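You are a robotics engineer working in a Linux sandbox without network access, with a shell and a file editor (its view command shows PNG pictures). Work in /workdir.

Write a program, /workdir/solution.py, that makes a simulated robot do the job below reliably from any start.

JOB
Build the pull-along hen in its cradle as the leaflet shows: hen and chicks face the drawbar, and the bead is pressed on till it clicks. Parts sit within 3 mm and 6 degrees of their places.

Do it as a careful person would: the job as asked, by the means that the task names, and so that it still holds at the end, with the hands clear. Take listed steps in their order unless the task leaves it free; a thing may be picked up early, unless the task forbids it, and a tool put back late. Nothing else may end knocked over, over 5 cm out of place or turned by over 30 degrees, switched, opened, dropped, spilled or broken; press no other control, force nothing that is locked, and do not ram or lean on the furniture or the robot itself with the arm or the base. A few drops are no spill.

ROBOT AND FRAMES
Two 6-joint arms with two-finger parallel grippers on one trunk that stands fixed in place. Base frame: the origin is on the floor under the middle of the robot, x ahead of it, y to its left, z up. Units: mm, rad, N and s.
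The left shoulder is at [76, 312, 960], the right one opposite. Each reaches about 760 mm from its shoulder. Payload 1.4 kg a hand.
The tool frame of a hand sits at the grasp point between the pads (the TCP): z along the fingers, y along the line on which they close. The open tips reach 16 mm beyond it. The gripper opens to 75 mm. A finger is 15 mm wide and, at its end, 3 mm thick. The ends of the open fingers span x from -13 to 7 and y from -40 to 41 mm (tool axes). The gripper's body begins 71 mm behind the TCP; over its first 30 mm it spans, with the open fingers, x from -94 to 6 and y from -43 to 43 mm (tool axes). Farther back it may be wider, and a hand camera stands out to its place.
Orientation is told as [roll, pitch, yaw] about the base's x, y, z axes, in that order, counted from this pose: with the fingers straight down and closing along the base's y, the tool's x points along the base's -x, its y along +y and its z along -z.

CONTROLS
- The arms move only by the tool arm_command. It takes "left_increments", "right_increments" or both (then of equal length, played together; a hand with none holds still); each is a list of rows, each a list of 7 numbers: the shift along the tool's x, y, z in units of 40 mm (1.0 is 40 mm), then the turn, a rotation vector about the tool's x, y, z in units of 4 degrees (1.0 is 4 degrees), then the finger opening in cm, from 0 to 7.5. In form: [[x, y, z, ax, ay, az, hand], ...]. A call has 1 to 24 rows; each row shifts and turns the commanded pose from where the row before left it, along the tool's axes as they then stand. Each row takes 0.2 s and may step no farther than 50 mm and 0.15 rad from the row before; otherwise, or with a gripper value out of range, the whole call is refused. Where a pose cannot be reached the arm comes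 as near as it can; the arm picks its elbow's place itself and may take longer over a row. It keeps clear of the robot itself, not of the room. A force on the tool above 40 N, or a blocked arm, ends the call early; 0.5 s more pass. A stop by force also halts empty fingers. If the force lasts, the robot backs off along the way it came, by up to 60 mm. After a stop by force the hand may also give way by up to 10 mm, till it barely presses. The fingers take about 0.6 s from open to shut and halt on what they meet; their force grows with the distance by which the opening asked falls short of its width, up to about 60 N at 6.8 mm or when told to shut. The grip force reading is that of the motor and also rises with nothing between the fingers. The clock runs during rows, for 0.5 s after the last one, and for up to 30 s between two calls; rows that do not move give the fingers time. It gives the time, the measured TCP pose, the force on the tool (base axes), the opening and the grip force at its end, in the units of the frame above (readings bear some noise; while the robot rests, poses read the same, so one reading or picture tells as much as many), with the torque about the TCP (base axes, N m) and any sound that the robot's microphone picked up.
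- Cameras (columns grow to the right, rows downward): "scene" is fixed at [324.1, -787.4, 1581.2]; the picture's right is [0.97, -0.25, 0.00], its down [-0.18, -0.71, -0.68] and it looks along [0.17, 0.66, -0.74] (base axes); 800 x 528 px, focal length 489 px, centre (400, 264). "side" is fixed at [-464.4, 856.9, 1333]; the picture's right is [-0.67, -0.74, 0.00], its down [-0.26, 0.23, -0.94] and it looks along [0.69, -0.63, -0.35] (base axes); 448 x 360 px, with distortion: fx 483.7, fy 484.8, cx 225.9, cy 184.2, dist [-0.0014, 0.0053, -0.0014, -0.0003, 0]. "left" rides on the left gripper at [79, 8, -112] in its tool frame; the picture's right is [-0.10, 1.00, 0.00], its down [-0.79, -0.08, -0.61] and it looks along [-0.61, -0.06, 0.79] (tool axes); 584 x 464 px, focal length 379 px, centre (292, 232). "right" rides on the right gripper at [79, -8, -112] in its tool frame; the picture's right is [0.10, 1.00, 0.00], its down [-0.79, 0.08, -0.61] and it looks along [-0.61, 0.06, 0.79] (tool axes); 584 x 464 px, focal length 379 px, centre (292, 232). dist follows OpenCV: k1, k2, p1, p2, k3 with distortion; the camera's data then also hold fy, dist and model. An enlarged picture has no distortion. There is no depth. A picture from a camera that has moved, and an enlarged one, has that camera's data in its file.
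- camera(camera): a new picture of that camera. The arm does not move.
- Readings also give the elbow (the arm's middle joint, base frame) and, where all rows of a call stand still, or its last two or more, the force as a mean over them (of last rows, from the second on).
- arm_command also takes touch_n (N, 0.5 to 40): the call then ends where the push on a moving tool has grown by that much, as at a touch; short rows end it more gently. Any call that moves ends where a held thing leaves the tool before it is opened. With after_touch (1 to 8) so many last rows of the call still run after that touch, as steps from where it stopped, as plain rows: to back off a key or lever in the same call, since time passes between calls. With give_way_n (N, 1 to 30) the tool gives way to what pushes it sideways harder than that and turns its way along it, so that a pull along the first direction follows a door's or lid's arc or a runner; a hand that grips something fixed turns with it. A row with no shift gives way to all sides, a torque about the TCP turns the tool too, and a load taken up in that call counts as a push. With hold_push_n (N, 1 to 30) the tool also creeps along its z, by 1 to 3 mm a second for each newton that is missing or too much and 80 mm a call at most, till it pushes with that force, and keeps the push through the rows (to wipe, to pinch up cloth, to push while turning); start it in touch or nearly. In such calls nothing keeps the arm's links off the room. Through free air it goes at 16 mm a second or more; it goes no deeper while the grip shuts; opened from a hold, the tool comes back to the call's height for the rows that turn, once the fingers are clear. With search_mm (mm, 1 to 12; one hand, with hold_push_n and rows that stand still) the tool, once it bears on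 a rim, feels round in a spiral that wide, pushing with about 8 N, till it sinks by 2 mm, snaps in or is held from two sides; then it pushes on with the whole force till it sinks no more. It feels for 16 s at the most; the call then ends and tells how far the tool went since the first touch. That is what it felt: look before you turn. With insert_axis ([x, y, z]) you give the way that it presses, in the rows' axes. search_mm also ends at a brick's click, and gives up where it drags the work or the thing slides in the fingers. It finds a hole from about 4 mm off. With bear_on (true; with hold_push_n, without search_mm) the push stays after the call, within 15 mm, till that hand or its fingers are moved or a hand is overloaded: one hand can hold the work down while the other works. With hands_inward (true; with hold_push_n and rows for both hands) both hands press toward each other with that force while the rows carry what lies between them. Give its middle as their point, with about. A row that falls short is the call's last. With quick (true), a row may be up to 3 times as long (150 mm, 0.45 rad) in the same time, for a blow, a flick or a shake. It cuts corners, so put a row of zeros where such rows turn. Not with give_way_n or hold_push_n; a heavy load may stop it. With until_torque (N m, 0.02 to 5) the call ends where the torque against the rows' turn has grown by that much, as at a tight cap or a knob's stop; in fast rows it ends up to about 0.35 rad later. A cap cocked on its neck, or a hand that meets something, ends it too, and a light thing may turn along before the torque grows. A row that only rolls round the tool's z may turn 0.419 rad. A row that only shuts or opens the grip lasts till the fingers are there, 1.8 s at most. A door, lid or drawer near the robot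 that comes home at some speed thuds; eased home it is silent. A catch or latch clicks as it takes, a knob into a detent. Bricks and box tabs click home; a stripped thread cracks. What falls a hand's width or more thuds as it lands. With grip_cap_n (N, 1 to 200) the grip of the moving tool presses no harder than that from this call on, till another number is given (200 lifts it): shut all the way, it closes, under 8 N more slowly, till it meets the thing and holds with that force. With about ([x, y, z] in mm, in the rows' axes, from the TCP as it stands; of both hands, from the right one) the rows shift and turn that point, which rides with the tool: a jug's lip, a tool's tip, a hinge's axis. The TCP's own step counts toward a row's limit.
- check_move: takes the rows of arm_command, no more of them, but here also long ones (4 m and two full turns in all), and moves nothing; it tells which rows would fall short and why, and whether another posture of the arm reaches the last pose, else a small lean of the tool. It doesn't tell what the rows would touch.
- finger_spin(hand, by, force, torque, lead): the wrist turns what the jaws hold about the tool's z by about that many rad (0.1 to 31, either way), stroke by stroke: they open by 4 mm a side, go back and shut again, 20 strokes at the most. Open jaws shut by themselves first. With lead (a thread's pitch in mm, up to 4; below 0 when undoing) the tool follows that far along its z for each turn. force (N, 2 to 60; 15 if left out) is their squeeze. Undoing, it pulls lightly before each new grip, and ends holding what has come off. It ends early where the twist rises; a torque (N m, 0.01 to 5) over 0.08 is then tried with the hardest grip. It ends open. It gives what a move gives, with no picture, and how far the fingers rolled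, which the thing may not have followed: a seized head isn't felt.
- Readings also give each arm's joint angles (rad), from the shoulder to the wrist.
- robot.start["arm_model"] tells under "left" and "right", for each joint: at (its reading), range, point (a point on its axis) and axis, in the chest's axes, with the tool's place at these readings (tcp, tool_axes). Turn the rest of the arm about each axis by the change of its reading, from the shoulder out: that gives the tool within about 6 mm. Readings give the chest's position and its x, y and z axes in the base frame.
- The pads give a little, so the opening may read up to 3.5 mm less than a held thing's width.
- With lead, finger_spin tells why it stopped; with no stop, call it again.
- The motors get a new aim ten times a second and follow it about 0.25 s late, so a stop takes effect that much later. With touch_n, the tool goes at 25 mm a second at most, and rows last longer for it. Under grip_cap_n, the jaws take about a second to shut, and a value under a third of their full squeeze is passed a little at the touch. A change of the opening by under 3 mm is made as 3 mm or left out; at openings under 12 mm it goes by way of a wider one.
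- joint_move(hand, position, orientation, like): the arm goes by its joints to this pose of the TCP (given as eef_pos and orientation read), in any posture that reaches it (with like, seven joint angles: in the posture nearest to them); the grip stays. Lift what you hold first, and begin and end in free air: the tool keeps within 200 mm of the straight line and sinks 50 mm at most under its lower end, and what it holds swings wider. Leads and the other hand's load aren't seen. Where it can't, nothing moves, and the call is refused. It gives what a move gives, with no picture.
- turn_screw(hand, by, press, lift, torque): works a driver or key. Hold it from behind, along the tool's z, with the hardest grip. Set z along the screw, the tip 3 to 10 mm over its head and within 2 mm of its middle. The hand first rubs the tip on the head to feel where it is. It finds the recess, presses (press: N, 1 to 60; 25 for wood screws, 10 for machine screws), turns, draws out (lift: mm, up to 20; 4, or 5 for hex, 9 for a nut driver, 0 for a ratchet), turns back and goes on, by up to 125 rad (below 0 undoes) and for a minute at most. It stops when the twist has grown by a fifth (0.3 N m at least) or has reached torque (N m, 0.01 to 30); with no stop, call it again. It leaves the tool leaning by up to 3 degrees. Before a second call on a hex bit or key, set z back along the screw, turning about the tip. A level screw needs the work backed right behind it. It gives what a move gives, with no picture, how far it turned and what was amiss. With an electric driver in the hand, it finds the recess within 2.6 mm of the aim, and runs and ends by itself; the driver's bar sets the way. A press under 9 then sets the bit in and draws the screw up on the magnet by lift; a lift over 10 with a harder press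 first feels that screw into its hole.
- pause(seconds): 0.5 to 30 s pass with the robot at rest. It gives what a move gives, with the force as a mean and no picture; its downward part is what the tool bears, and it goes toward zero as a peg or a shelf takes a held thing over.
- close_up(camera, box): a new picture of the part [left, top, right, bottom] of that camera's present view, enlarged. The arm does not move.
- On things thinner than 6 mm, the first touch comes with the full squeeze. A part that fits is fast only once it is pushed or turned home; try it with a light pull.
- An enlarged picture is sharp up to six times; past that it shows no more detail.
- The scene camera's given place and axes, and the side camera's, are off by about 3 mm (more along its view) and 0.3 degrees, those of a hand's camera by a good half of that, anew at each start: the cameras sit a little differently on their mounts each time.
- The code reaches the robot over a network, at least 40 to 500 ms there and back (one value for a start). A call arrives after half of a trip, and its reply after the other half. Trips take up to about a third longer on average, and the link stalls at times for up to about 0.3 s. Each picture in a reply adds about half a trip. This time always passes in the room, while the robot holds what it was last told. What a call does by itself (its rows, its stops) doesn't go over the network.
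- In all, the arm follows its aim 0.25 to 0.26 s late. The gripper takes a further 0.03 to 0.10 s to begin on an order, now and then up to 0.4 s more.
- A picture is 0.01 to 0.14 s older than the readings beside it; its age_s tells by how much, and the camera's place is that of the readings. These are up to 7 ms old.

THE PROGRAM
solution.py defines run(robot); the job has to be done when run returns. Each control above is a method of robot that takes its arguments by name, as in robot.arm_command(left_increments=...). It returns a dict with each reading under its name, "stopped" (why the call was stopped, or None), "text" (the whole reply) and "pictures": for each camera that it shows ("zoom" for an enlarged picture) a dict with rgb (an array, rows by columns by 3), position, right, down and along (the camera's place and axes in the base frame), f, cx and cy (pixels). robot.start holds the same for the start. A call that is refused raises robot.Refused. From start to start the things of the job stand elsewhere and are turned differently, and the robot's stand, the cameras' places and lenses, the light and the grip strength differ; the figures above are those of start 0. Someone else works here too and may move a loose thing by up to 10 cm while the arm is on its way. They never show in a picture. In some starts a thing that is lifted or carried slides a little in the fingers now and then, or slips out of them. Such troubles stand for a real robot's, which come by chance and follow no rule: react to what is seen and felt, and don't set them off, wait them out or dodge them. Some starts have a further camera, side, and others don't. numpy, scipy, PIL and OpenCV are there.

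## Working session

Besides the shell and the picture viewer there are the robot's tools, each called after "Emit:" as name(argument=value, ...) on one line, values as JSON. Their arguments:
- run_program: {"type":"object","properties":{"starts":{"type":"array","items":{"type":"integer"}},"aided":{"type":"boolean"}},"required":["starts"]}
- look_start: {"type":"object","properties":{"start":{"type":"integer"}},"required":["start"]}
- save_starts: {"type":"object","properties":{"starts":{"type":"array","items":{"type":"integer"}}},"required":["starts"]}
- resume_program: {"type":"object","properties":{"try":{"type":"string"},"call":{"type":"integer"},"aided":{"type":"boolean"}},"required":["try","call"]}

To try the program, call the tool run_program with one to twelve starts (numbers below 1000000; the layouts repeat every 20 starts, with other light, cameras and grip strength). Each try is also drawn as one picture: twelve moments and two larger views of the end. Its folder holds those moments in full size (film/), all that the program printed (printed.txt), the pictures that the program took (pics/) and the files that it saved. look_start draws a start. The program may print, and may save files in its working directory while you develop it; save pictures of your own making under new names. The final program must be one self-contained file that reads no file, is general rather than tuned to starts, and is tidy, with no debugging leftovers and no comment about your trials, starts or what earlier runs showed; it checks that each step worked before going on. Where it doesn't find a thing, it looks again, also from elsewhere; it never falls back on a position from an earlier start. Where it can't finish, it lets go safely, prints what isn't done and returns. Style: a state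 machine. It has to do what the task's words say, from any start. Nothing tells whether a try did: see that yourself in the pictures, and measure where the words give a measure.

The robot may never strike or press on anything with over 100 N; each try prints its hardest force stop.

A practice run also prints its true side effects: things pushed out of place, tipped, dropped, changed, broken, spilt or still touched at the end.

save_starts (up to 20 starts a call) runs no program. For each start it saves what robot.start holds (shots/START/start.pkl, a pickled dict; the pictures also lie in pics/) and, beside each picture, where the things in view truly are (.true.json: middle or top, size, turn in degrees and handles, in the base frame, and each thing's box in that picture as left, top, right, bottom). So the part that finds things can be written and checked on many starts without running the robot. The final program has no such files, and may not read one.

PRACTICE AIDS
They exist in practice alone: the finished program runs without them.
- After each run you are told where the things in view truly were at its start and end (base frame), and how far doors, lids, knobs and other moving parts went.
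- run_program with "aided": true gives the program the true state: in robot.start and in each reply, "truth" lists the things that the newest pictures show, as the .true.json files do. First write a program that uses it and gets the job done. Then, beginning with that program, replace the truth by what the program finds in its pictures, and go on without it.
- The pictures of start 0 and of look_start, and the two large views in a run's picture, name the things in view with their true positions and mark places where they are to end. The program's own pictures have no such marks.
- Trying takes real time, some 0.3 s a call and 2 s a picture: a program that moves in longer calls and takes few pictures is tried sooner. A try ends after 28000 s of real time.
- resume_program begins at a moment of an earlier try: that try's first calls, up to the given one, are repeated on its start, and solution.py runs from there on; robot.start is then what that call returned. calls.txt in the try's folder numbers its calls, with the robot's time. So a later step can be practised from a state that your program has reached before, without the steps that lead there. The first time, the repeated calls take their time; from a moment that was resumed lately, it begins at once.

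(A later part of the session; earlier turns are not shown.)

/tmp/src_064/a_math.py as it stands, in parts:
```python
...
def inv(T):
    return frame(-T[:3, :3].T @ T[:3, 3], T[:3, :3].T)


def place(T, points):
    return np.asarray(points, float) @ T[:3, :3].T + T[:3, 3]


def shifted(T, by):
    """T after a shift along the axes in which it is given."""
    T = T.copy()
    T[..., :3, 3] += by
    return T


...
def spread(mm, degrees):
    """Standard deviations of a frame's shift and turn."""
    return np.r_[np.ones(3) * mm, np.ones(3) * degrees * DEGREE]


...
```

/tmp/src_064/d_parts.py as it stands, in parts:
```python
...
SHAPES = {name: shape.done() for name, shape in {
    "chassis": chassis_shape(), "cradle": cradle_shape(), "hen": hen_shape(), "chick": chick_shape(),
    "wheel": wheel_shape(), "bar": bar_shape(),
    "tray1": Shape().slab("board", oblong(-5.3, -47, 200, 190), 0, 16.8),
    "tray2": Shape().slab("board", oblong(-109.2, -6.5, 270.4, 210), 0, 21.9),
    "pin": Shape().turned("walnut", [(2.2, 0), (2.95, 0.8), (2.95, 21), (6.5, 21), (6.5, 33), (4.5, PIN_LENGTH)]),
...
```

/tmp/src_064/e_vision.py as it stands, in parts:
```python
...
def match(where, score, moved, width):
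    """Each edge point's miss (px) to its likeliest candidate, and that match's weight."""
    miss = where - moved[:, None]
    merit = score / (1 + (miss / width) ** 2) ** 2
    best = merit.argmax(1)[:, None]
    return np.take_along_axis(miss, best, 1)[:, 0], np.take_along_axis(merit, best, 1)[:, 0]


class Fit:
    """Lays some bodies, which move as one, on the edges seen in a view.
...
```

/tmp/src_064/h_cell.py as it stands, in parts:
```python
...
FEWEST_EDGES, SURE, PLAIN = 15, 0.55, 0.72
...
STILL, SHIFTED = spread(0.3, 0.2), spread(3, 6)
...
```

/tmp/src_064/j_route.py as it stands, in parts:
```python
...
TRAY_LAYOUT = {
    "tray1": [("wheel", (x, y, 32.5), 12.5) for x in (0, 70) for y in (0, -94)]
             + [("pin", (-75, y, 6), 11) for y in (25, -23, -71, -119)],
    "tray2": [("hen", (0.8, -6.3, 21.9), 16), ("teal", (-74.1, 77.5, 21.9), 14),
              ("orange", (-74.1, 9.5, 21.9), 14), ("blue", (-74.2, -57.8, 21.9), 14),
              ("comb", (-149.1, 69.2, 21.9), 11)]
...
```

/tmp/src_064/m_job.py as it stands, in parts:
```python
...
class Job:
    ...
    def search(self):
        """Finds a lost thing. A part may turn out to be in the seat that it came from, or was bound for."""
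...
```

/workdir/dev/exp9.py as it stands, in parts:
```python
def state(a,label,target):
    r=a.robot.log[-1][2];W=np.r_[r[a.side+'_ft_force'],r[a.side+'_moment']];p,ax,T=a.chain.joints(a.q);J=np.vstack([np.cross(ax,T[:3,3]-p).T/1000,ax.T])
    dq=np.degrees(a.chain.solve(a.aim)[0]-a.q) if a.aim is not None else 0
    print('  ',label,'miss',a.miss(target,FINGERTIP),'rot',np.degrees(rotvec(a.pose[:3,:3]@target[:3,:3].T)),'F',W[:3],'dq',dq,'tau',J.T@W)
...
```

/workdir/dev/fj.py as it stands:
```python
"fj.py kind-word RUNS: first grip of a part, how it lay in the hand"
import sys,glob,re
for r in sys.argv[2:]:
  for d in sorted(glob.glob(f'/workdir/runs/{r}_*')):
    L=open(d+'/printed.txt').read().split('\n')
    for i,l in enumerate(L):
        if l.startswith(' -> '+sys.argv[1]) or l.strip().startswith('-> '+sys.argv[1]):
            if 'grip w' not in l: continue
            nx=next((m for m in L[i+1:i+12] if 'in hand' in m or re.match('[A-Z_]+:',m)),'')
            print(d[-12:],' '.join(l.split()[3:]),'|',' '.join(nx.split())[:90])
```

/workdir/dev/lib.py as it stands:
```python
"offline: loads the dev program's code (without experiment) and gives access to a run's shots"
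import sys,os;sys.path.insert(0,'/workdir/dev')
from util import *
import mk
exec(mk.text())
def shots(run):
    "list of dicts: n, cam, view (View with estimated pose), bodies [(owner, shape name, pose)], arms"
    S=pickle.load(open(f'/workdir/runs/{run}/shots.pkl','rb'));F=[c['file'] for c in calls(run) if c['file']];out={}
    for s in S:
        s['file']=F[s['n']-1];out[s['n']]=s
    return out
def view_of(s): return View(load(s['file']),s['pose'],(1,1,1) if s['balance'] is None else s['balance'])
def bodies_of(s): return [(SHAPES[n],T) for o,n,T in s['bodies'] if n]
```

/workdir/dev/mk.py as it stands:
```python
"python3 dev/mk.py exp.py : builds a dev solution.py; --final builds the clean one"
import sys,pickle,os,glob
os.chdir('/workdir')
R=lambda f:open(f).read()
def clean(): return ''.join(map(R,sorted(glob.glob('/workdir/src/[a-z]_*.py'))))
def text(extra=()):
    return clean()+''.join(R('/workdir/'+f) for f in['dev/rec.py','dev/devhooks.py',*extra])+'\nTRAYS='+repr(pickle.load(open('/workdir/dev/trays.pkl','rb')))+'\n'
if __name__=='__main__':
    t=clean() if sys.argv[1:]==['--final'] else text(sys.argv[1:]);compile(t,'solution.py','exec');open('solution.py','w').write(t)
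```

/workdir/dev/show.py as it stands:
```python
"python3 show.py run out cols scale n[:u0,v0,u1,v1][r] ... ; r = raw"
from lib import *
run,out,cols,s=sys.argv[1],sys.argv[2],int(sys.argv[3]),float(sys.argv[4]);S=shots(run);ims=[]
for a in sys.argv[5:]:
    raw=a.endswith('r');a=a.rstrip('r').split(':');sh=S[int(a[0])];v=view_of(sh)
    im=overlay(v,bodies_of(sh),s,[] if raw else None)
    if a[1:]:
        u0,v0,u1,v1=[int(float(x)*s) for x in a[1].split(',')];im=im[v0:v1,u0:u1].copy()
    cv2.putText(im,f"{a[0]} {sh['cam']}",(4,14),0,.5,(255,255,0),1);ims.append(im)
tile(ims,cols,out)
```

```bash
cd /workdir && sed -i 's#/printed.txt#/log.txt#' dev/fj.py; python3 dev/fj.py orange 060 062 064 | sed -E 's/cost [0-9.]* grip//; s/([0-9]\.[0-9])[0-9]+/\1/g; s/_start/_/; s/width.*//' | cut -c1-130; sed -n 20,30p src/d_parts.py
```

```text
060_100 right  w 20.8 dir [ 0.3 0.2 -0.8] | in hand [ 0.6 -0.0 0.4 -0.3 -0.5 0.1] gap 19.5 
060_102 right  w 20.8 dir [ 0.3 0.3 -0.8] | in hand [-0.5 -0.1 -0.4 -0.7 -0.3 -0.2] gap 19.5 
060_103 right  w 20.9 dir [ 0.5 0.1 -0.8] | in hand [ 2.3 0.3 1.7 1.3 -0.4 -1.1] gap 19.6 
060_104 right  w 9.9 dir [ 0.2 -0.4 -0.8] | in hand [ 1.0 -0.0 0.6 0.3 -1.2 0.2] gap 9.4 
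060_104 left  w 15.9 dir [ 0.8 0.4 -0.1 ] MEET | in hand [-1.1 -0.1 1.2 -0.0 -0.2 -0.9] gap 14.8 
060_104 right  w 9.9 dir [ 0.9 -0.4 -0. ] MEET | in hand [-0.9 0.0 -0.4 0.2 -0.5 0.4] gap 9.0 
060_105 right  w 21.9 dir [ 0.3 0.2 -0.9 ] | in hand [-1.3 -1.4 -0.9 -5.1 -0.8 2.6] gap 19.7 
060_106 right  w 21.9 dir [ 0.4 0.1 -0.8] | in hand [ 1.5 -1.0 1.1 -4.7 -1.5 2.9 ] gap 20.1 
060_107 right  w 21.9 dir [ 0.4 0.1 -0.9 ] | in hand [ 1.0 -1.2 0.6 -5.3 0.2 3.1] gap 19.9 
060_107 right  w 9.9 dir [ 0.6 -0.3 -0.6] | REACH: the orange is not where it was
060_107 right  w 9.8 dir [ 0.6 -0.3 -0.6] | GRASP: the orange is not where it was
060_108 right  w 20.8 dir [ 0.3 0.3 -0.8] | in hand [-0.6 0.5 -0.4 1.6 -1.2 -0.4] gap 19.6 
060_109 right  w 9.8 dir [-0. -0.1 -0.9] | in hand [ 0.0 -0.0 0.0 -0.2 -0.4 -0.2 ] gap 9.1 
060_109 left  w 16.0 dir [ 0.9 -0.0 0.3] MEET | in hand [-0.1 -0.0 0.0 0.7 -0.5 -0.8 ] gap 14.7 
060_109 right  w 9.9 dir [0.9 0.3 0.1] MEET | in hand [ 0.6 -0.0 0.5 0.2 -0.0 0.0] gap 9.1 
060_110 right  w 9.9 dir [ 0.2 0.4 -0.8] | in hand [-0.2 0.6 -0.2 0.1 0.6 -0.4] gap 9.2 
060_111 right  w 20.8 dir [ 0.4 0.2 -0.8] | in hand [-0.4 -0.0 -0.3 -0.3 -0.2 -0. ] gap 19.6 
062_113 right  w 9.9 dir [ 0.1 -0.4 -0.8] | 
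062_113 left  w 15.9 dir [-0.9 -0.1 -0.1] MEET | in hand [-4.1 0.2 0.7 0.9 0.6 1.9 ] gap 14.8 
062_113 right  w 9.9 dir [-0.8 0.4 -0.3] MEET | in hand [-1.6 0.1 -0.8 0.5 -1.0 0.9 ] gap 9.2 
062_114 right  w 20.9 dir [ 0.3 0.4 -0.8] | 
062_116 right  w 20.8 dir [ 0.4 0.2 -0.8] | 
062_117 right  w 20.8 dir [ 0.3 0.3 -0.8] | 
062_118 right  w 20.9 dir [ 0.6 0.2 -0.6] | 
062_118 left  w 9.9 dir [0.0 0.4 0.9 ] MEET | in hand [-0.4 -0.0 0.0 -0.0 -0.1 -0.1] gap 9.3 
062_118 right  w 9.9 dir [ 0.6 0.7 -0.1] MEET | in hand [-0.2 -0. 0.0 -0.2 1.4 -0.5] gap 9.0 
062_119 right  w 9.8 dir [ 0.2 -0.4 -0.8] | 
062_119 left  w 16.5 dir [-0.8 -0.4 0.1] MEET | in hand [-0.5 -0.3 0.2 -0.0 -0.1 0.2] gap 14.8 
062_119 right  w 9.9 dir [-0.7 0.3 -0.5] MEET | REACH: the orange is not where it was
062_119 right  w 9.9 dir [-0.1 0.3 -0.9] MEET | 
062_120 right  w 20.8 dir [ 0.4 0.2 -0.8] | 
062_121 right  w 20.8 dir [ 0.3 0.3 -0.8] | 
062_122 right  w 20.9 dir [ 0.5 0.2 -0.7] | 
062_122 left  w 15.8 dir [ 0.7 -0.1 0.6] MEET | in hand [-0.7 -0.4 -0.7 -0.6 0.6 -0.0] gap 14.7 
062_122 right  w 9.9 dir [ 0.4 0.8 -0.1] MEET | in hand [ 1.3 -0.1 1.3 0.0 1.0 0.1] gap 9.1 
062_123 right  w 20.9 dir [ 0.6 0.1 -0.7] | 
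062_123 left  w 9.9 dir [-0.2 -0.8 -0.4 ] MEET | in hand [-0.3 0.3 0.5 -0.7 0.1 -0.4] gap 9.5 
062_123 right  w 9.9 dir [0.0 1. 0.0] MEET | in hand [ 0.0 0.1 -0.1 -0.9 -0.5 -0.8] gap 9.2 
064_124 right  w 21.9 dir [ 0.2 0.3 -0.9] | GRASP: the orange has jammed in its place
064_125 right  w 21.9 dir [ 0.3 0.2 -0.9 ] | GRASP: the orange has jammed in its place
064_125 right  w 21.9 dir [ 0.3 0.2 -0.9 ] | GRASP: the orange has jammed in its place
064_125 right  w 21.9 dir [ 0.3 0.2 -0.9 ] | 
064_125 right  w 9.9 dir [ 0.4 -0. -0.8] | in hand [ 0.9 -0.2 0.7 -0.0 0.5 0.1] gap 9.1 
064_125 left  w 9.8 dir [0.2 0.0 0.9] MEET | in hand [ 0.8 -0.0 -1.0 0.5 -0.4 0.4] gap 9.4 
064_126 right  w 20.9 dir [ 0.5 0.2 -0.7] | 
064_126 left  w 15.8 dir [ 0.8 -0.2 0.5] MEET | in hand [ 2.2 -0.1 1.0 -0.5 -3.4 -0.4] gap 14.8 
064_126 right  w 9.9 dir [ 0.2 0.9 -0.2] MEET | in hand [-0.7 -0.0 -0.3 -0.0 -0.0 0.5] gap 9.4 
064_127 right  w 20.9 dir [ 0.4 0.3 -0.8] | 
064_128 right  w 9.8 dir [ 0.0 -0.4 -0.9] | 
064_128 left  w 15.9 dir [ 0.9 0.1 -0.1 ] MEET | in hand [-2.3 -0.2 1.0 -0.8 0.4 -0.3] gap 14.8 
064_128 right  w 9.9 dir [ 0.9 -0.3 0.2] MEET | in hand [-1.2 -0.0 0.1 0.0 0.0 0.1] gap 9.1 
064_129 right  w 9.9 dir [-0.0 -0.2 -0.9] | 
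064_129 left  w 15.9 dir [ 1. -0.0 -0.0] MEET | in hand [-1.1 -0.3 -0.2 -0.3 -0.6 -0.7] gap 14.6 
064_129 right  w 9.9 dir [ 0.9 -0.1 0.1] MEET | in hand [-0.9 0.0 0.6 0.1 0.3 0.0] gap 9.1 
064_130 right  w 9.9 dir [ 0.2 0.4 -0.8] | 
064_131 right  w 20.8 dir [ 0.4 0.2 -0.8] | 
064_132 right  w 20.9 dir [ 0.4 0.1 -0.8] | 
064_132 left  w 15.9 dir [ 0.8 -0.4 0.3] MEET | in hand [-0.3 -0.3 1.4 0.2 0.3 -0.2] gap 14.7 
064_132 right  w 9.9 dir [ 0.5 0.8 -0.2] MEET | in hand [ 0.3 -0.0 0.6 0.0 0.5 -0. ] gap 9.1 
064_133 right  w 9.8 dir [ 0.1 -0.6 -0.7] | 
064_133 left  w 15.9 dir [0.9 0.1 0.3] MEET | in hand [ 0.0 -0.1 -0.0 -0.1 0.2 -0.8] gap 14.8 
064_133 right  w 9.9 dir [0.4 0.3 0.8] MEET | in hand [-0.0 -0.2 0.2 0.0 0.2 0.3] gap 9.2 
064_134 right  w 9.8 dir [ 0.1 -0.5 -0.8] | 
064_134 left  w 17.8 dir [-0.7 -0.2 0.5] MEET | in hand [-2.2 -0.5 -0.5 -1.3 -0.4 -0.3] gap 16.3 
064_134 right  w 9.9 dir [-0.9 0.3 -0.2] MEET | in hand [-0.1 -0.7 0.2 0.0 0.0 -0.1 ] gap 9.1 
064_135 right  w 20.9 dir [ 0.6 0.2 -0.6] | 
064_135 left  w 9.9 dir [-0.0 -0.9 -0.4] MEET | in hand [-0.7 -0.2 0.7 -0.0 0.0 0.4] gap 9.3 
064_135 right  w 9.8 dir [-0.0 0.9 -0.1 ] MEET | in hand [-0.5 0.1 -1.2 -0.9 -2.2 -0.4] gap 9.1 
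COMB = [(13.6, 0), (19.2, 9.5), (17.3, 15.4), (12.3, 16.4), (7.2, 12.5), (5.3, 20.4), (0.3, 23.4), (-4.6, 20.4),
        (-6.7, 12.6), (-11.6, 16.5), (-16.6, 15.4), (-18.6, 9.4), (-13.4, 0)]
FEATHERS = {
    "teal": [(7.5, 0), (6.7, 15.2), (8.3, 31.3), (8.1, 41.5), (4.2, 51.6), (-2.9, 60.5), (-6.7, 60), (-11.2, 49.6),
             (-12.7, 39.4), (-10.7, 28.1), (-8, 17.1), (-7.3, 9.1), (-8, 0)],
    "orange": [(7.8, 0), (5.2, 16.8), (3.4, 32), (-0.6, 43), (-8.3, 51.5), (-19.4, 56.7), (-22.6, 54.4),
               (-22.2, 44.3), (-19.7, 34.3), (-13.8, 23.7), (-9.9, 16.1), (-8, 9.5), (-7.8, 0)],
    "blue": [(7.3, 0), (3.7, 12.6), (-0.2, 23.4), (-3.9, 30.6), (-10.8, 38.1), (-21.1, 41.5), (-32.3, 39.5),
             (-33.7, 36), (-29.5, 28.7), (-24.4, 22.5), (-13.8, 14.6), (-9.5, 8.1), (-8.6, 0)],
}
# From the fingertip back: z, the span along x, and the inner and the outer face.
```

```bash
cd /workdir && cat > dev/fj.py <<'E'
"fj.py RUNS: how parts lay in the hand after each kind of grip"
import sys,glob,re,collections,numpy as np
S=collections.defaultdict(list);B=collections.defaultdict(list)
for r in sys.argv[1:]:
  for d in sorted(glob.glob(f'/workdir/runs/{r}_*')):
    L=[l for l in open(d+'/log.txt').read().split('\n') if not l.startswith('    #')]
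    for i,l in enumerate(L):
        m=re.match(r'\s*-> (.*) (left|right) cost.*grip w ([\d.]+)',l)
        if not m: continue
        w=m[1].split();key=(w[0] if w[-1]=='feather' else w[-1],round(float(m[3])*2)/2,'MEET' in l)
        nx=next((x for x in L[i+1:i+14] if 'in hand' in x or re.match('[A-Z_]+:',x) or '->' in x),'')
        if 'in hand' in nx: S[key].append([*map(float,re.search(r'\[(.*)\]',nx)[1].split()),float(re.search(r'gap ([\d.]+)',nx)[1])])
        elif '->' not in nx: B[key].append(d[-3:]+nx[:1]);S[key]
for k in sorted(S):
    a=np.array(S[k]).reshape(-1,7)
    if len(a): print(*k,'n',len(a),'rms turn',np.sqrt((a[:,3:6]**2).mean(0)).round(1),'give',round(k[1]-a[:,6].mean(),1),*B[k])
    else: print(*k,*B[k])
E
python3 dev/fj.py 060 062 064
```

```text
bead 22.0 False n 36 rms turn [0.3 0.5 0.2] give 0.6 120R
blue 10.0 False n 7 rms turn [0.5 0.5 0.5] give 0.8
blue 10.0 True n 7 rms turn [0.3 0.8 0.8] give 0.6
blue 14.0 False n 2 rms turn [127.2 126.9   0.3] give 0.7
blue 16.0 True n 1 rms turn [0.4 0.2 1.7] give 1.2
blue 21.0 False n 26 rms turn [1.5 1.9 1.7] give 1.1 114R 134G
blue 21.0 True n 6 rms turn [0.4 1.6 0.9] give 1.0
chick 14.0 False n 91 rms turn [0.6 0.5 0.5] give 0.7 125R 125R
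chick 40.0 False n 1 rms turn [0.3 0.3 0.1] give 1.9
chick 47.0 False n 1 rms turn [0.9 0.5 1.2] give 1.5
comb 10.0 False n 1 rms turn [0.7 0.2 0.3] give 0.5
comb 38.0 False n 30 rms turn [0.3 0.4 0.4] give 1.4
drawbar 25.5 False n 34 rms turn [0.4 1.  0.4] give 1.4 124R 128R
hen 49.0 False n 34 rms turn [1.7 0.9 1.5] give 0.6
linchpin 6.0 False n 1 rms turn [0.1 1.4 0.5] give 1.4
linchpin 13.0 False n 145 rms turn [0.3 0.7 0.3] give 1.4
linchpin 13.0 True n 1 rms turn [0.  1.3 0.1] give 1.5
orange 10.0 False n 11 rms turn [0.2 0.9 0.3] give 0.8 107R 107G
orange 10.0 True n 18 rms turn [0.4 0.8 0.4] give 0.8 119R
orange 16.0 True n 9 rms turn [0.6 1.2 0.9] give 1.3
orange 16.5 True n 1 rms turn [0.1 0.1 0.3] give 1.7
orange 18.0 True n 1 rms turn [1.4 0.5 0.3] give 1.7
orange 21.0 False n 18 rms turn [0.8 1.2 0.5] give 1.3
orange 22.0 False n 4 rms turn [5.1 1.  3.1] give 2.1 124G 125G 125G
teal 10.0 False n 14 rms turn [0.4 0.4 0.3] give 0.9 110G 110G 130G 130G 132G 132G
teal 10.0 True n 28 rms turn [0.4 0.4 0.4] give 0.8
teal 15.5 True n 6 rms turn [1.  0.9 1. ] give 0.7
teal 16.0 True n 12 rms turn [0.4 0.6 1.4] give 1.1
teal 16.5 True n 6 rms turn [0.7 0.5 1.5] give 1.5
teal 17.5 True n 4 rms turn [0.5 0.4 1.4] give 1.4
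teal 21.0 False n 14 rms turn [0.4 1.2 0.5] give 1.1
wheel 14.0 False n 1 rms turn [1.1 0.7 0.2] give 0.7
wheel 56.0 False n 178 rms turn [0.3 0.4 0.3] give 2.5 110G
wing 10.0 False n 66 rms turn [2.1 1.3 0.4] give 0.6
wing 10.0 True n 10 rms turn [0.2 1.6 0.2] give 0.5
wing 38.0 True n 69 rms turn [0.7 0.4 1.3] give 0.9
wing 59.0 True n 1 rms turn [0.4 0.5 0. ] give 0.7
```

```bash
cd /workdir && cat >> dev/fj.py <<'E'
import os
for k in eval(os.environ.get('K','[]')): print(k,*[str(x[3:6].round().astype(int)).replace('[ ','[') for x in np.array(S[k])])
E
K="[('blue',21.0,False),('hen',49.0,False),('wing',10.0,False)]" python3 dev/fj.py 060 062 064 | tail -3; dev/v 064_start130 850 875 'teal|tray' | cut -c1-170; cd dev; rm -f /tmp/a.png; python3 show.py 064_start130 /tmp/a.png 3 0.75 283 284 287
```

```text
('blue', 21.0, False) [-2  2  1] [-1  2  1] [-1  1  2] [-1  3  2] [0 4 2] [-2  2  3] [-1  2  2] [-1  0  1] [-3  1  2] [-1  1  1] [-3  1  3] [-1 -1  2] [-1  1  1] [-1  5  1] [0 1 1] [-1  2  1] [-1  1  1] [-1  2  2] [-2  2  2] [-3  1  2] [-2  1  2] [-3  1  2] [-1  0  0] [-1  1  0] [0 1 2] [-1  2  2]
('hen', 49.0, False) [-2  0 -2] [-1  1  0] [-2  0 -2] [0  0 -1] [-3  0 -2] [-3  0 -3] [-2 -1 -2] [0  1 -1] [0  1 -1] [0 1 0] [0  2 -1] [-1  1  0] [-3  0 -2] [0 1 0] [-1 -1 -1] [-3 -1 -2] [-2  1 -2] [0 1 0] [-2  0 -2] [0  2 -1] [0 1 0] [0 1 0] [0 1 0] [0  2 -1] [0  3 -1] [-3  0 -1] [-2  0 -1] [-3  0 -2] [0 1 0] [-3  1 -2] [-3  0 -3] [0 1 0] [-2  0 -2] [-2  0 -2]
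('wing', 10.0, False) [0 -2  0] [0 0 0] [-4 -1  0] [-1  0 -1] [-2 -2  0] [1 0 0] [-4 -1  0] [0 1 0] [-2 -2  0] [0 0 0] [0 -1  0] [0 -1  0] [-5 -1  0] [0 1 0] [-5 -1  0] [-3 -2  0] [1 -2  1] [0 -1  0] [-3 -2  1] [0 0 0] [-4 -2  0] [1 0 0] [1 -2  0] [0 -1  0] [-4 -1  0] [-2 -1  0] [-1 -2  0] [1 0 0] [-5 -1  0] [-3 -2  0] [-4 -2  0] [0 1 0] [-1  1  0] [1 -1  0] [-3 -1  0] [0 0 0] [-4 -1  0] [0 1 0] [2 -2  2] [0 0 0] [-2 -1  0] [0  0 -1] [-2  1  0] [0 0 0] [-2 -1  0] [0 0 0] [0 2 0] [0 0 0] [-3 -2  0] [-2  4 -1] [-3 -1  0] [-4 -1  0] [-3 -2  0] [-1  0  0] [2 0 1] [-1 -1  0] [-2 -1 -1] [-1 -1 -1] [-1 -1  0] [1 -1  0] [-3 -1  0] [1 0 0] [-1 -2  0] [-1 -1  0] [0 1 0] [-1  0  0]
= choose 850 p282
 -> teal feather right cost 4.8 grip w 9.9 dir [0.3 0.7 -0.5]
= reach 850 p282
 #283 right tray2 exp 202 cnt 93 sup 0.99 sure 0.99 det 0.99 d [0.3 -0.4 0 0 0 0] sd [0.3 0.4 0.3] 
 #283 right teal exp 64 cnt 62 sup 0.97 sure 0.97 det 0.62 d [0.1 0 -0.2 0.3 0 0.2] sd [0.2 0.7 0.4] 
= grasp 855 p283
 #284 right tray2 exp 272 cnt 186 sup 0.99 sure 0.99 det 0.99 d [-0.2 0 -0.1 0 0 0] sd [0.3 0.5 0.2] 
 #284 right teal exp 45 cnt 15 sup 0.36 sure 0.27 det 0.16 d [0 0 0 -0.1 0 0.1] sd [0.3 0.7 0.5] 
 #284 right teal exp 45 cnt 26 sup 0.41 sure 0.28 det 0.25 d [0.2 0.4 0.2 -1.3 -0.1 -0.2] sd [0.7 3.2 1.2] 
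GRASP: the teal is not where it was
= recover 857 p284
= search 857 p284
 #285 right tray2 exp 169 cnt 98 sup 1.00 sure 1.00 det 1.00 d [1.2 0.1 0.6 0 -0.2 0] sd [0.2 0.2 0.4] 
 #285 right teal exp 17 cnt 17 sup 1.00 sure 0.75 det 0.61 d [0 0 0 0 0.3 0] sd [0.5 0.5 0.7] 
= choose 860 p285
 -> teal feather right cost 7.5 grip w 9.9 dir [0.3 0.7 -0.5]
= reach 860 p285
 #286 right tray2 exp 243 cnt 109 sup 1.00 sure 1.00 det 1.00 d [-0.4 0.6 0 0 0 0.1] sd [0.3 0.4 0.3] 
 #286 right teal exp 65 cnt 35 sup 0.53 sure 0.45 det 0.32 d [0 0 -0.2 0.1 0 0.1] sd [0.4 0.6 0.4] 
 #286 right teal exp 65 cnt 40 sup 0.62 sure 0.47 det 0.42 d [0.1 1.0 -0.1 1.1 -0.1 0.1] sd [0.7 2.1 1.8] 
= grasp 864 p286
 #287 right tray2 exp 253 cnt 176 sup 0.99 sure 0.99 det 0.99 d [0 0.1 0 0 0 0] sd [0.3 0.5 0.2] 
 #287 right teal exp 36 cnt 13 sup 0.35 sure 0.27 det 0.15 d [0 0 0.1 0 0.1 0] sd [0.4 0.6 0.5] 
 #287 right teal exp 36 cnt 19 sup 0.47 sure 0.27 det 0.20 d [0 1.4 -0.4 -1.4 0 0] sd [0.6 2.3 0.6] 
 #288 right tray2 exp 167 cnt 115 sup 1.00 sure 1.00 det 1.00 d [-0.5 -1.1 -0.1 0 0 0] sd [1.0 1.3 0.4] wide
 #288 right tray2 exp 167 cnt 116 sup 1.00 sure 1.00 det 1.00 d [0.3 -0.1 0.4 -0.6 0.1 0.1] sd [3.3 4.0 3.0] wide
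 #288 right tray2 exp 167 cnt 117 sup 1.00 sure 1.00 det 1.00 d [0 -0.3 -0.3 -0.1 0 0] sd [0.3 0.4 0.3] 
 #288 right teal exp 49 cnt 18 sup 0.38 sure 0.31 det 0.16 d [-0.2 -0.2 -0.1 -0.2 0.2 0.2] sd [0.3 2.4 1.] 
 #288 right teal exp 49 cnt 18 sup 0.38 sure 0.31 det 0.16 d [-0.1 -1.4 -1.5 -1.6 0.1 0.1] sd [0.4 4. 1.6] 
GRASP: the teal is not where it was
= recover 874 p288
```

View /tmp/a.png

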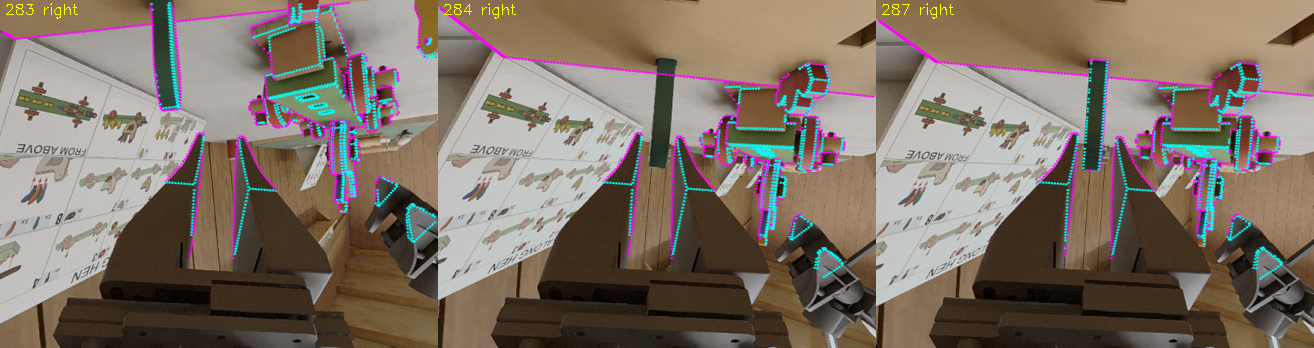

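```bash
cd /workdir && dev/v 064_start125 830 870 '#(248|251|254)' | grep '#' | cut -c1-170; sed -n 1,125p src/e_vision.py; grep -n "teal" src/[a-d]*.py | cut -c1-200
```

```text
 #248 right tray2 exp 400 cnt 154 sup 0.52 sure 0.52 det 0.52 d [0 -10.6 0.2 0 0 -1.4] sd [1.8 0.3 0.3] wide
 #248 right tray2 exp 400 cnt 353 sup 1.00 sure 1.00 det 1.00 d [-4.6 0 14.8 0 -3.1 0.7] sd [0.3 0.1 0.3] wide
 #251 right tray2 exp 416 cnt 223 sup 0.76 sure 0.76 det 0.76 d [18.5 -13.3 1.6 -0.4 -0.4 -2.5] sd [0.8 0.3 0.3] wide
 #251 right tray2 exp 416 cnt 369 sup 1.00 sure 1.00 det 1.00 d [-9.1 -2.2 15.5 0 -3.3 -0.4] sd [0.2 0.1 0.3] wide
 #254 right tray2 exp 392 cnt 194 sup 0.76 sure 0.76 det 0.76 d [17.8 -12.6 1.6 -0.3 -0.3 -2.4] sd [0.9 0.3 0.3] wide
 #254 right tray2 exp 392 cnt 210 sup 0.68 sure 0.70 det 0.68 d [-1.6 -5.9 10.8 0 -4.1 0.1] sd [0.9 0.2 0.6] wide
 #254 right tray2 exp 392 cnt 1 sup 0.00 sure 0.00 det 0.00 d [0 0 0 0 0 0] sd [0.4 0.3 0.3] 
 #254 right tray2 exp 392 cnt 170 sup 0.73 sure 0.73 det 0.73 d [22.9 -14.3 0.2 -0.1 0 -2.6] sd [1.0 0.3 0.4] 
 #254 right orange exp 58 cnt 47 sup 0.80 sure 0.80 det 0.75 d [0.3 -4.5 0 -6.1 -1.0 0.8] sd [0.7 0.3 0.5] 


# ---------------------------------------------------------------- seeing

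NEAR = 12.0
OPPONENT = np.array([[0.45, 0.65, 0.35], [1.0, -1.0, 0.0], [0.4, 0.4, -0.8]], np.float32)


def hues(rgb):
    """Two numbers for a colour's kind and strength, and its brightness. Bright paint looks paler."""
    r, g, b = np.moveaxis(np.asarray(rgb, np.float32), -1, 0)
    light = (r + g + b) / 3
    scale = (1 + light / 110) / (3 * light + 24)
    return np.stack([(r - g) * scale, (r + g - 2 * b) * 0.58 * scale, light], -1)


PAINT_HUES = hues(list(PAINTS.values()))


def likeness(colour, paint):
    """How well hues match paints, 0 to 1. Glare weakens a colour, and shade says little of it."""
    u, v, light = np.moveaxis(colour, -1, 0)
    aim_u, aim_v, aim_light = np.moveaxis(PAINT_HUES[paint], -1, 0)
    strength, noise = np.hypot(aim_u, aim_v), 0.025 + 2.4 / (light + 5)
    along = (u * aim_u + v * aim_v) / strength - strength
    across = (u * aim_v - v * aim_u) / strength
    misfit = ((along / (noise + np.where(along < 0, 0.25, 0.35) * strength)) ** 2
              + (across / (0.8 * noise + 0.09 * strength)) ** 2
              + (np.maximum(light - aim_light - 55, 0) / 22) ** 2)
    return (1 + misfit / 6) ** -4


class View:
    """A picture, with the camera's place in whatever frame the things are given in."""

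    def __init__(self, picture, pose=None, balance=(1, 1, 1)):
        self.rgb = picture["rgb"].astype(np.float32) * np.asarray(balance, np.float32)
        self.height, self.width = self.rgb.shape[:2]
        self.f = picture["f"]
        self.centre = np.array([picture["cx"], picture["cy"]]) - 0.5
        self.pose = camera_pose(picture) if pose is None else pose

    def pixels(self, points):
        """Pixels of points in the camera's frame."""
        return self.centre + self.f * points[..., :2] / np.maximum(points[..., 2:], 1e-3)

    def project(self, points):
        return self.pixels(place(inv(self.pose), points))

    def on_level(self, pixels, height):
        rays = np.c_[(pixels - self.centre) / self.f, np.ones(len(pixels))] @ self.pose[:3, :3].T
        eye = self.pose[:3, 3]
        return eye + rays * ((height - eye[2]) / np.minimum(rays[:, 2], -1e-6))[:, None]

    def inside(self, pixels, margin=3):
        return np.all((pixels >= margin) & (pixels < [self.width - margin, self.height - margin]), -1)

    def sample(self, pixels):
        flat = pixels.reshape(len(pixels), -1, 2).astype(np.float32)
        got = cv2.remap(self.rgb, flat, None, cv2.INTER_LINEAR, borderMode=cv2.BORDER_REPLICATE)
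        return got.reshape(pixels.shape[:-1] + (3,))


def camera_pose(picture):
    u, _, vt = np.linalg.svd(np.column_stack([picture[k] for k in ("right", "down", "along")]))
    return frame(picture["position"], u @ vt)


def in_front(loop):
    """The part of a polygon that lies before the camera."""
    kept = []
    for a, b in zip(loop, np.roll(loop, -1, 0)):
        if a[2] >= NEAR:
            kept.append(a)
        if (a[2] >= NEAR) != (b[2] >= NEAR):
            kept.append(a + (b - a) * (NEAR - a[2]) / (b[2] - a[2]))
    return np.array(kept).reshape(-1, 3)


class Drawing:
    """What a view should show of some bodies, each a (shape, pose) pair."""

    def __init__(self, view, bodies, chosen=None, backdrop=None):
        self.view, self.bodies = view, bodies
        if backdrop is None:
            self.nearness = np.zeros((view.height, view.width), np.float32)
            self.face = np.zeros((view.height, view.width), np.int32)
            self.planes, self.owners, self.paints = [np.array([[0, 0, -1, -1e9]])], [[-1]], [[-1]]
        else:
            self.nearness, self.face = backdrop.nearness.copy(), backdrop.face.copy()
            self.planes, self.owners, self.paints = [backdrop.planes], [backdrop.owners], [backdrop.paints]
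        self.across = ((np.arange(view.width) - view.centre[0]) / view.f).astype(np.float32)
        self.down = ((np.arange(view.height) - view.centre[1]) / view.f).astype(np.float32)
        for number in range(len(bodies)) if chosen is None else chosen:
            self._draw(number, bodies[number][0], inv(view.pose) @ bodies[number][1])
        self.planes, self.owners, self.paints = map(np.concatenate, (self.planes, self.owners, self.paints))

    def _draw(self, number, shape, T):
        view = self.view
        points = place(T, shape.points)
        pixels = view.pixels(points)
        whole = points[:, 2].min() >= NEAR
        if points[:, 2].max() < NEAR or (whole and (
                np.any(pixels.max(0) < 0) or np.any(pixels.min(0) > [view.width, view.height]))):
            return
        normals = shape.normals @ T[:3, :3].T
        reach = (normals * place(T, shape.anchors)).sum(1)
        first = sum(len(planes) for planes in self.planes)
        self.planes.append(np.c_[normals, reach])
        self.owners.append(np.full(len(reach), number))
        self.paints.append(shape.paints)
        fixed = np.round(np.clip(pixels, -1e6, 1e6) * 16).astype(np.int32)
        for face in np.nonzero(reach < -1e-6)[0]:
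            loops = shape.loops[face]
            if whole or points[loops[0], 2].min() >= NEAR:
                polygons = [fixed[loop] for loop in loops]
            else:
                polygons = [np.round(view.pixels(in_front(points[loop])) * 16).astype(np.int32)
                            for loop in loops]
                polygons = [p for p in polygons if len(p)]
                if not polygons:
                    continue
            u, v, w, h = cv2.boundingRect(polygons[0])
            u0, v0 = max(u >> 4, 0), max(v >> 4, 0)
            u1, v1 = min(((u + w) >> 4) + 2, view.width), min(((v + h) >> 4) + 2, view.height)
src/c_shape.py:8:    "teal": (32, 94, 73), "orange": (172, 78, 22), "blue": (42, 58, 116),
src/d_parts.py:9:COMB_SOCKET, FEATHER_SOCKETS = (39.9, 122.0), {"teal": (-9.1, 78.1), "orange": (-27.1, 78.1), "blue": (-45.1, 78.1)}
src/d_parts.py:23:    "teal": [(7.5, 0), (6.7, 15.2), (8.3, 31.3), (8.1, 41.5), (4.2, 51.6), (-2.9, 60.5), (-6.7, 60), (-11.2, 49.6),
```

```bash
cd /workdir && sed -n 60,215p src/h_cell.py; sed -n 1,14p src/c_shape.py; cat dev/res
```

```text
    def jostle(self):
        """It may have moved within the play that it has on its host, and so may they on theirs."""
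        for thing in lineage(self)[1:]:
            self.belief.fade(thing.index, 0.7, 0.7 * thing.play)

    def unseat(self):
        if self.seat:
            self.seat.part, self.seat, self.origin = None, None, self.seat


class Camera(Node):
    def __init__(self, belief, name, picture, arm=None):
        if arm is None:
            super().__init__(belief, None, camera_pose(picture), spread([3, 3, 6], 0.4))
        else:
            super().__init__(belief, arm, inv(arm.read) @ camera_pose(picture), spread(2, 0.3))
        self.name, self.balance = name, None
        self.lens = View(picture)
        self.view(picture)

    def covers(self, point):
        seen = place(inv(self.pose), point)
        return seen[2] > 40 and self.lens.inside(self.lens.pixels(seen), 10)

    def view(self, picture):
        if self.balance is None:
            self.balance = white_balance(View(picture, self.pose))
        return View(picture, self.pose, (1, 1, 1) if self.balance is None else self.balance)


def white_balance(view):
    """Gains that make the table grey, or None if too little of it is seen."""
    spots = np.array([(x, y, TABLE) for x in range(350, 760, 10) for y in range(-600, 450, 10)])
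    pixels = view.project(spots)
    pixels = pixels[view.inside(pixels)]
    if len(pixels) < 200:
        return None
    colours = view.sample(pixels[:, None])[:, 0]
    colours = colours[(np.linalg.norm(hues(colours)[:, :2], axis=1) < 0.28)
                      & (colours.mean(1) > 0.6 * np.percentile(colours.mean(1), 80))]
    if len(colours) < 100:
        return None
    grey = np.median(colours, 0)
    return TABLE_GREY / grey


class Cell:
    """The robot, the things on the table, and what is known of them."""

    def __init__(self, robot):
        self.robot, self.belief = robot, Belief()
        self.arms = {side: Arm(robot, self.belief, side) for side in ("left", "right")}
        self.arms["left"].other, self.arms["right"].other = self.arms["right"], self.arms["left"]
        self.cameras = {name: Camera(self.belief, name, picture, self.arms.get(name))
                        for name, picture in robot.start["pictures"].items()}
        self.things, self.chassis, self.depth = [], None, LEAFLET_FRONT

    def add(self, kind, parent, base, sigma):
        self.things.append(Thing(self.belief, kind, parent, base, sigma))
        return self.things[-1]

    def riding_on(self, node):
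        """A thing and all that it carries."""
        return [node] + [t for child in self.things if child.parent is node for t in self.riding_on(child)]

    def obstacles(self, without=(), extra=()):
        return Obstacles([(t.shape, t.pose) for t in self.things if t.known and t not in without] + [*extra], self.depth)

    def bodies(self, camera=None):
        """Everything that a camera can see, by its owner."""
        owned = [(thing, thing.shape, thing.pose) for thing in self.things if thing.known]
        for arm in self.arms.values():
            owned += [(arm, shape, pose) for shape, pose in arm_bodies(arm)
                      if shape is not SHAPES["lens"] or camera is None or camera.parent is not arm]
        return [owner for owner, _, _ in owned], [(shape, pose) for _, shape, pose in owned]

    def snap(self, name, target=None, window=WINDOW):
        """A new picture; enlarged to so many mm around a point, if one is given."""
        camera = self.cameras[name]
        if target is None:
            return camera, camera.view(self.robot.camera(camera=name)["pictures"][name])
        lens, point = camera.lens, place(inv(camera.pose), target)
        size = np.array([lens.width, lens.height])
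        half = size / 2 * np.clip(2 * window * lens.f / max(point[2], 1) / lens.height, 1 / 6, 1)
        middle = np.clip(lens.pixels(point), half, size - half)
        box = [int(round(v)) for v in (*(middle - half), *(middle + half))]
        return camera, camera.view(self.robot.close_up(camera=name, box=box)["pictures"]["zoom"])

    def fit(self, shot, node, slack=STILL, blind=False):
        """Looks for a node, with what it carries, near where it should be; if blind, within slack only."""
        camera, view = shot
        view.pose = camera.pose
        owners, bodies = self.bodies(camera)
        group = self.riding_on(node) if isinstance(node, Thing) else [node]
        movers, leaders = ([i for i, owner in enumerate(owners) if owner in some] for some in (group, [node]))
        doubt = np.diag(slack ** 2) + (0 if blind else 1.5 * doubt_between(node, camera, node.pose))
        return Fit(view, bodies, movers, node.pose, doubt, None if blind else leaders)

    def learn(self, shot, node):
        """The farther a fit departs from what is known, the more of its edges must bear it out."""
        fit = self.fit(shot, node)
        if min(fit.support, fit.detail + 0.25) < np.interp(apart(fit.start, fit.pose)[0], (2, 4.5), (0, 0.75)):
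            fit.sureness = min(fit.sureness, SURE)
        if fit.expected >= FEWEST_EDGES and fit.sureness > SURE:
            self.belief.learn(relative_rows(node, shot[0], fit.start), fit.information, fit.pull, PICTURE_FLOOR)
        return fit

    def measure(self, shots, node):
        """Fits a node in pictures of the same moment, and learns from them.

        It counts as having moved only if that fits them clearly better.
        Tells whether it was found, or None if the pictures leave that open.
        """
        belief, base = self.belief, getattr(node, "base", None)
        before, outcomes = (belief.x, belief.P), []
        for first in [None, *range(len(shots))]:
            belief.x, belief.P, node.base = before[0].copy(), before[1].copy(), base
            if first is not None:
                node.loosen(node.wander)
            fits = [self.learn(shot, node) for shot in shots[first:] + shots[:first or 0]]
            fits = [fit for fit in fits if fit.expected >= FEWEST_EDGES]
            merit = np.mean([min(fit.support, fit.sureness) for fit in fits] or [0])
            best = max([fit.sureness for fit in fits] or [PLAIN])
            found = None if SURE < best <= PLAIN else bool(best > PLAIN)
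            outcomes.append((merit - 0.17 * (first is not None), found, belief.x, belief.P, node.base))
            if first is None and (merit > PLAIN or not fits or not isinstance(node, Thing)):
                break
        if max(outcome[0] for outcome in outcomes) < 0.5:
            outcomes = outcomes[:1]
        _, found, belief.x, belief.P, node.base = max(outcomes, key=lambda outcome: outcome[0])
        return found

    def recalibrate(self):
        """Opens what has been learnt of the arms and the cameras to doubt, and learns it anew from wide views."""
        for node in (*self.arms.values(), *self.cameras.values()):
            self.belief.fade(node.index, 1, 0.4 * self.belief.first_doubt[node.index])
        for name, camera in self.cameras.items():
            if camera.parent:
                self.look([name], [camera.parent, self.chassis])
            else:
                self.look([name], [self.chassis], self.chassis.pose[:3, 3], 200)

    def look(self, names, nodes, *zoom):
        shots = [self.snap(name, *zoom) for name in names if not zoom or self.cameras[name].covers(zoom[0])]
        return [self.measure(shots, node) for node in nodes]


def lineage(thing):
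    """A thing and those it rides on, from the bottom up."""
    return (lineage(thing.parent) if isinstance(thing.parent, Thing) else []) + [thing]


def stack(thing):
    """The same without the cradle, which stays where it is."""
    return [member for member in lineage(thing) if member.kind != "cradle"]


# ---------------------------------------------------------------- shapes

PAINTS = {
    "green": (84, 120, 60), "red": (150, 38, 28), "walnut": (74, 44, 32),
    "beech": (172, 122, 74), "birch": (160, 132, 88), "board": (150, 112, 64),
    "teal": (32, 94, 73), "orange": (172, 78, 22), "blue": (42, 58, 116),
    "yellow": (170, 138, 24), "bead": (52, 88, 118), "cradle": (140, 92, 54),
    "dark": (36, 34, 34),
}
PAINT_NAMES = list(PAINTS)


#!/bin/sh
# dev/res RUN CALL [extra python] : builds a solution.py that resumes from a checkpoint
cd /workdir; cat > dev/_res.py <<EOF
DEV['stop']=1
def body(robot):
    job=restore(robot,'$1',$2);job.setbacks.clear()
    $3
    job.run(State.CHOOSE)
run=devrun(body)
EOF
dev/b _res
```

```bash
cd /workdir/dev && grep -l -i "jam\|staying\|coming" *.py; ls -t t*.py | head -12 | tr '\n' ' '; for f in $(grep -l -i "jam\|staying\|coming" t*.py); do echo "-- $f"; cat $f; done; cat show.py
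```

```text
t63.py t62.py t61.py t60.py t58.py t57.py t56.py t55.py t54.py t53.py t52.py t51.py "python3 show.py run out cols scale n[:u0,v0,u1,v1][r] ... ; r = raw"
from lib import *
run,out,cols,s=sys.argv[1],sys.argv[2],int(sys.argv[3]),float(sys.argv[4]);S=shots(run);ims=[]
for a in sys.argv[5:]:
    raw=a.endswith('r');a=a.rstrip('r').split(':');sh=S[int(a[0])];v=view_of(sh)
    im=overlay(v,bodies_of(sh),s,[] if raw else None)
    if a[1:]:
        u0,v0,u1,v1=[int(float(x)*s) for x in a[1].split(',')];im=im[v0:v1,u0:u1].copy()
    cv2.putText(im,f"{a[0]} {sh['cam']}",(4,14),0,.5,(255,255,0),1);ims.append(im)
tile(ims,cols,out)
```

```bash
cd /workdir/dev && grep -n "def shots" -A16 lib.py | cut -c1-200; cat t62.py | cut -c1-200 | head -20
```

```text
6:def shots(run):
7-    "list of dicts: n, cam, view (View with estimated pose), bodies [(owner, shape name, pose)], arms"
8-    S=pickle.load(open(f'/workdir/runs/{run}/shots.pkl','rb'));F=[c['file'] for c in calls(run) if c['file']];out={}
9-    for s in S:
10-        s['file']=F[s['n']-1];out[s['n']]=s
11-    return out
12-def view_of(s): return View(load(s['file']),s['pose'],(1,1,1) if s['balance'] is None else s['balance'])
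13-def bodies_of(s): return [(SHAPES[n],T) for o,n,T in s['bodies'] if n]
from lib import *
run,kind=sys.argv[1:3];at=np.array(eval(sys.argv[3]),float);S=shots(run);tiles=[]
for n in map(int,sys.argv[4:]):
    s=S[n];v=view_of(s);g=Glimpse(v,bodies_of(s),SHAPES[kind]);u,w=v.project(at).astype(int);r=int(45*g.scale)+5
    crop=lambda im:cv2.resize(im[max(w-r,0):w+r,max(u-r,0):u+r].astype(np.uint8),(260,260),interpolation=cv2.INTER_NEAREST)
    tiles.append(np.vstack([crop(np.clip(v.rgb,0,255)[...,::-1]),crop(np.repeat((127+127*g.odds)[...,None],3,2))]));print(n,s['cam'],v.rgb[w,u],g.scale)
cv2.imwrite('/tmp/a.png',np.hstack(tiles))
```

```bash
cd /workdir/dev && cat > t64.py <<'E'
"jam check on recorded shots"
from lib import *
import glob,re
for d in sorted(sum([glob.glob(f'/workdir/runs/{r}*') for r in sys.argv[1:]],[])):
    run=d.split('/')[-1];S=shots(run);L=open(d+'/log.txt').read().split('\n');state='';n=0
    for a,b in zip(L,L[1:]):
        if a.startswith('== '): state=a
        m,m2=re.match(r'\s+#(\d+) (\w+) (tray\d).*wide',a),re.match(r'\s+#(\d+) (\w+) (tray\d).*wide',b)
        if not (m and m2 and m[1]==m2[1] and 'grasp' in state): continue
        s=S[int(m[1])];v=view_of(s);B=[x for x in s['bodies'] if x[1]];i=[x[1] for x in B].index(m[3]);n+=1
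        T=[x for x in S[int(m[1])-1]['bodies'] if x[1]==m[3]][0][2];now=B[i][2]
        on=[k for k,x in enumerate(B) if k==i or any(x[1]==kind and np.linalg.norm(place(now,p)-x[2][:3,3])<4 for kind,p,_ in TRAY_LAYOUT[m[3]])]
        def fit(z,slack):
            bodies=[(SHAPES[x[1]],shifted(T@inv(now)@x[2],z*Z) if k in on else x[2]) for k,x in enumerate(B)]
            f=Fit(v,bodies,on,bodies[i][1],np.diag(slack**2+spread(.7,.1)**2),[i]);return f
        along=Z;st=fit(0,spread(3-3*along,1.5*along)+STILL);F=[fit(0,spread(4+8*along,4))]+[fit(z,spread(4+4*along,4)) for z in (0,8,16)]
        hand=s['pose'][:3,3]+130*s['pose'][:3,2];loc=place(inv(T),[*hand[:2],762])
        R=[(place(f.pose,loc)[2]-762,f.support) for f in F]
        if any(c>5 and p>max(PLAIN,st.support+.05) for c,p in R): print(run,m[1],state[9:28],f'stay {st.support:.2f}',*[f'({c:.0f} {p:.2f})' for c,p in R],flush=True)
    print(run,n)
E
timeout 550 python3 t64.py 064
```

```text
064_start124 386 [orange feather] ca stay 0.51 (15 1.00) (15 1.00) (15 1.00) (15 1.00)
064_start124 13
064_start125 248 [orange feather] ca stay 0.68 (10 1.00) (10 1.00) (10 1.00) (12 0.87)
064_start125 251 [orange feather] ca stay 0.76 (10 1.00) (10 0.83) (10 1.00) (10 1.00)
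064_start125 254 [orange feather] ca stay 0.76 (4 0.68) (4 0.68) (12 0.75) (12 1.00)
064_start125 18
064_start126 18
064_start127 18
064_start128 18
064_start129 18
064_start130 18
064_start131 18
064_start132 18
064_start133 18
064_start134 18
064_start135 18
```

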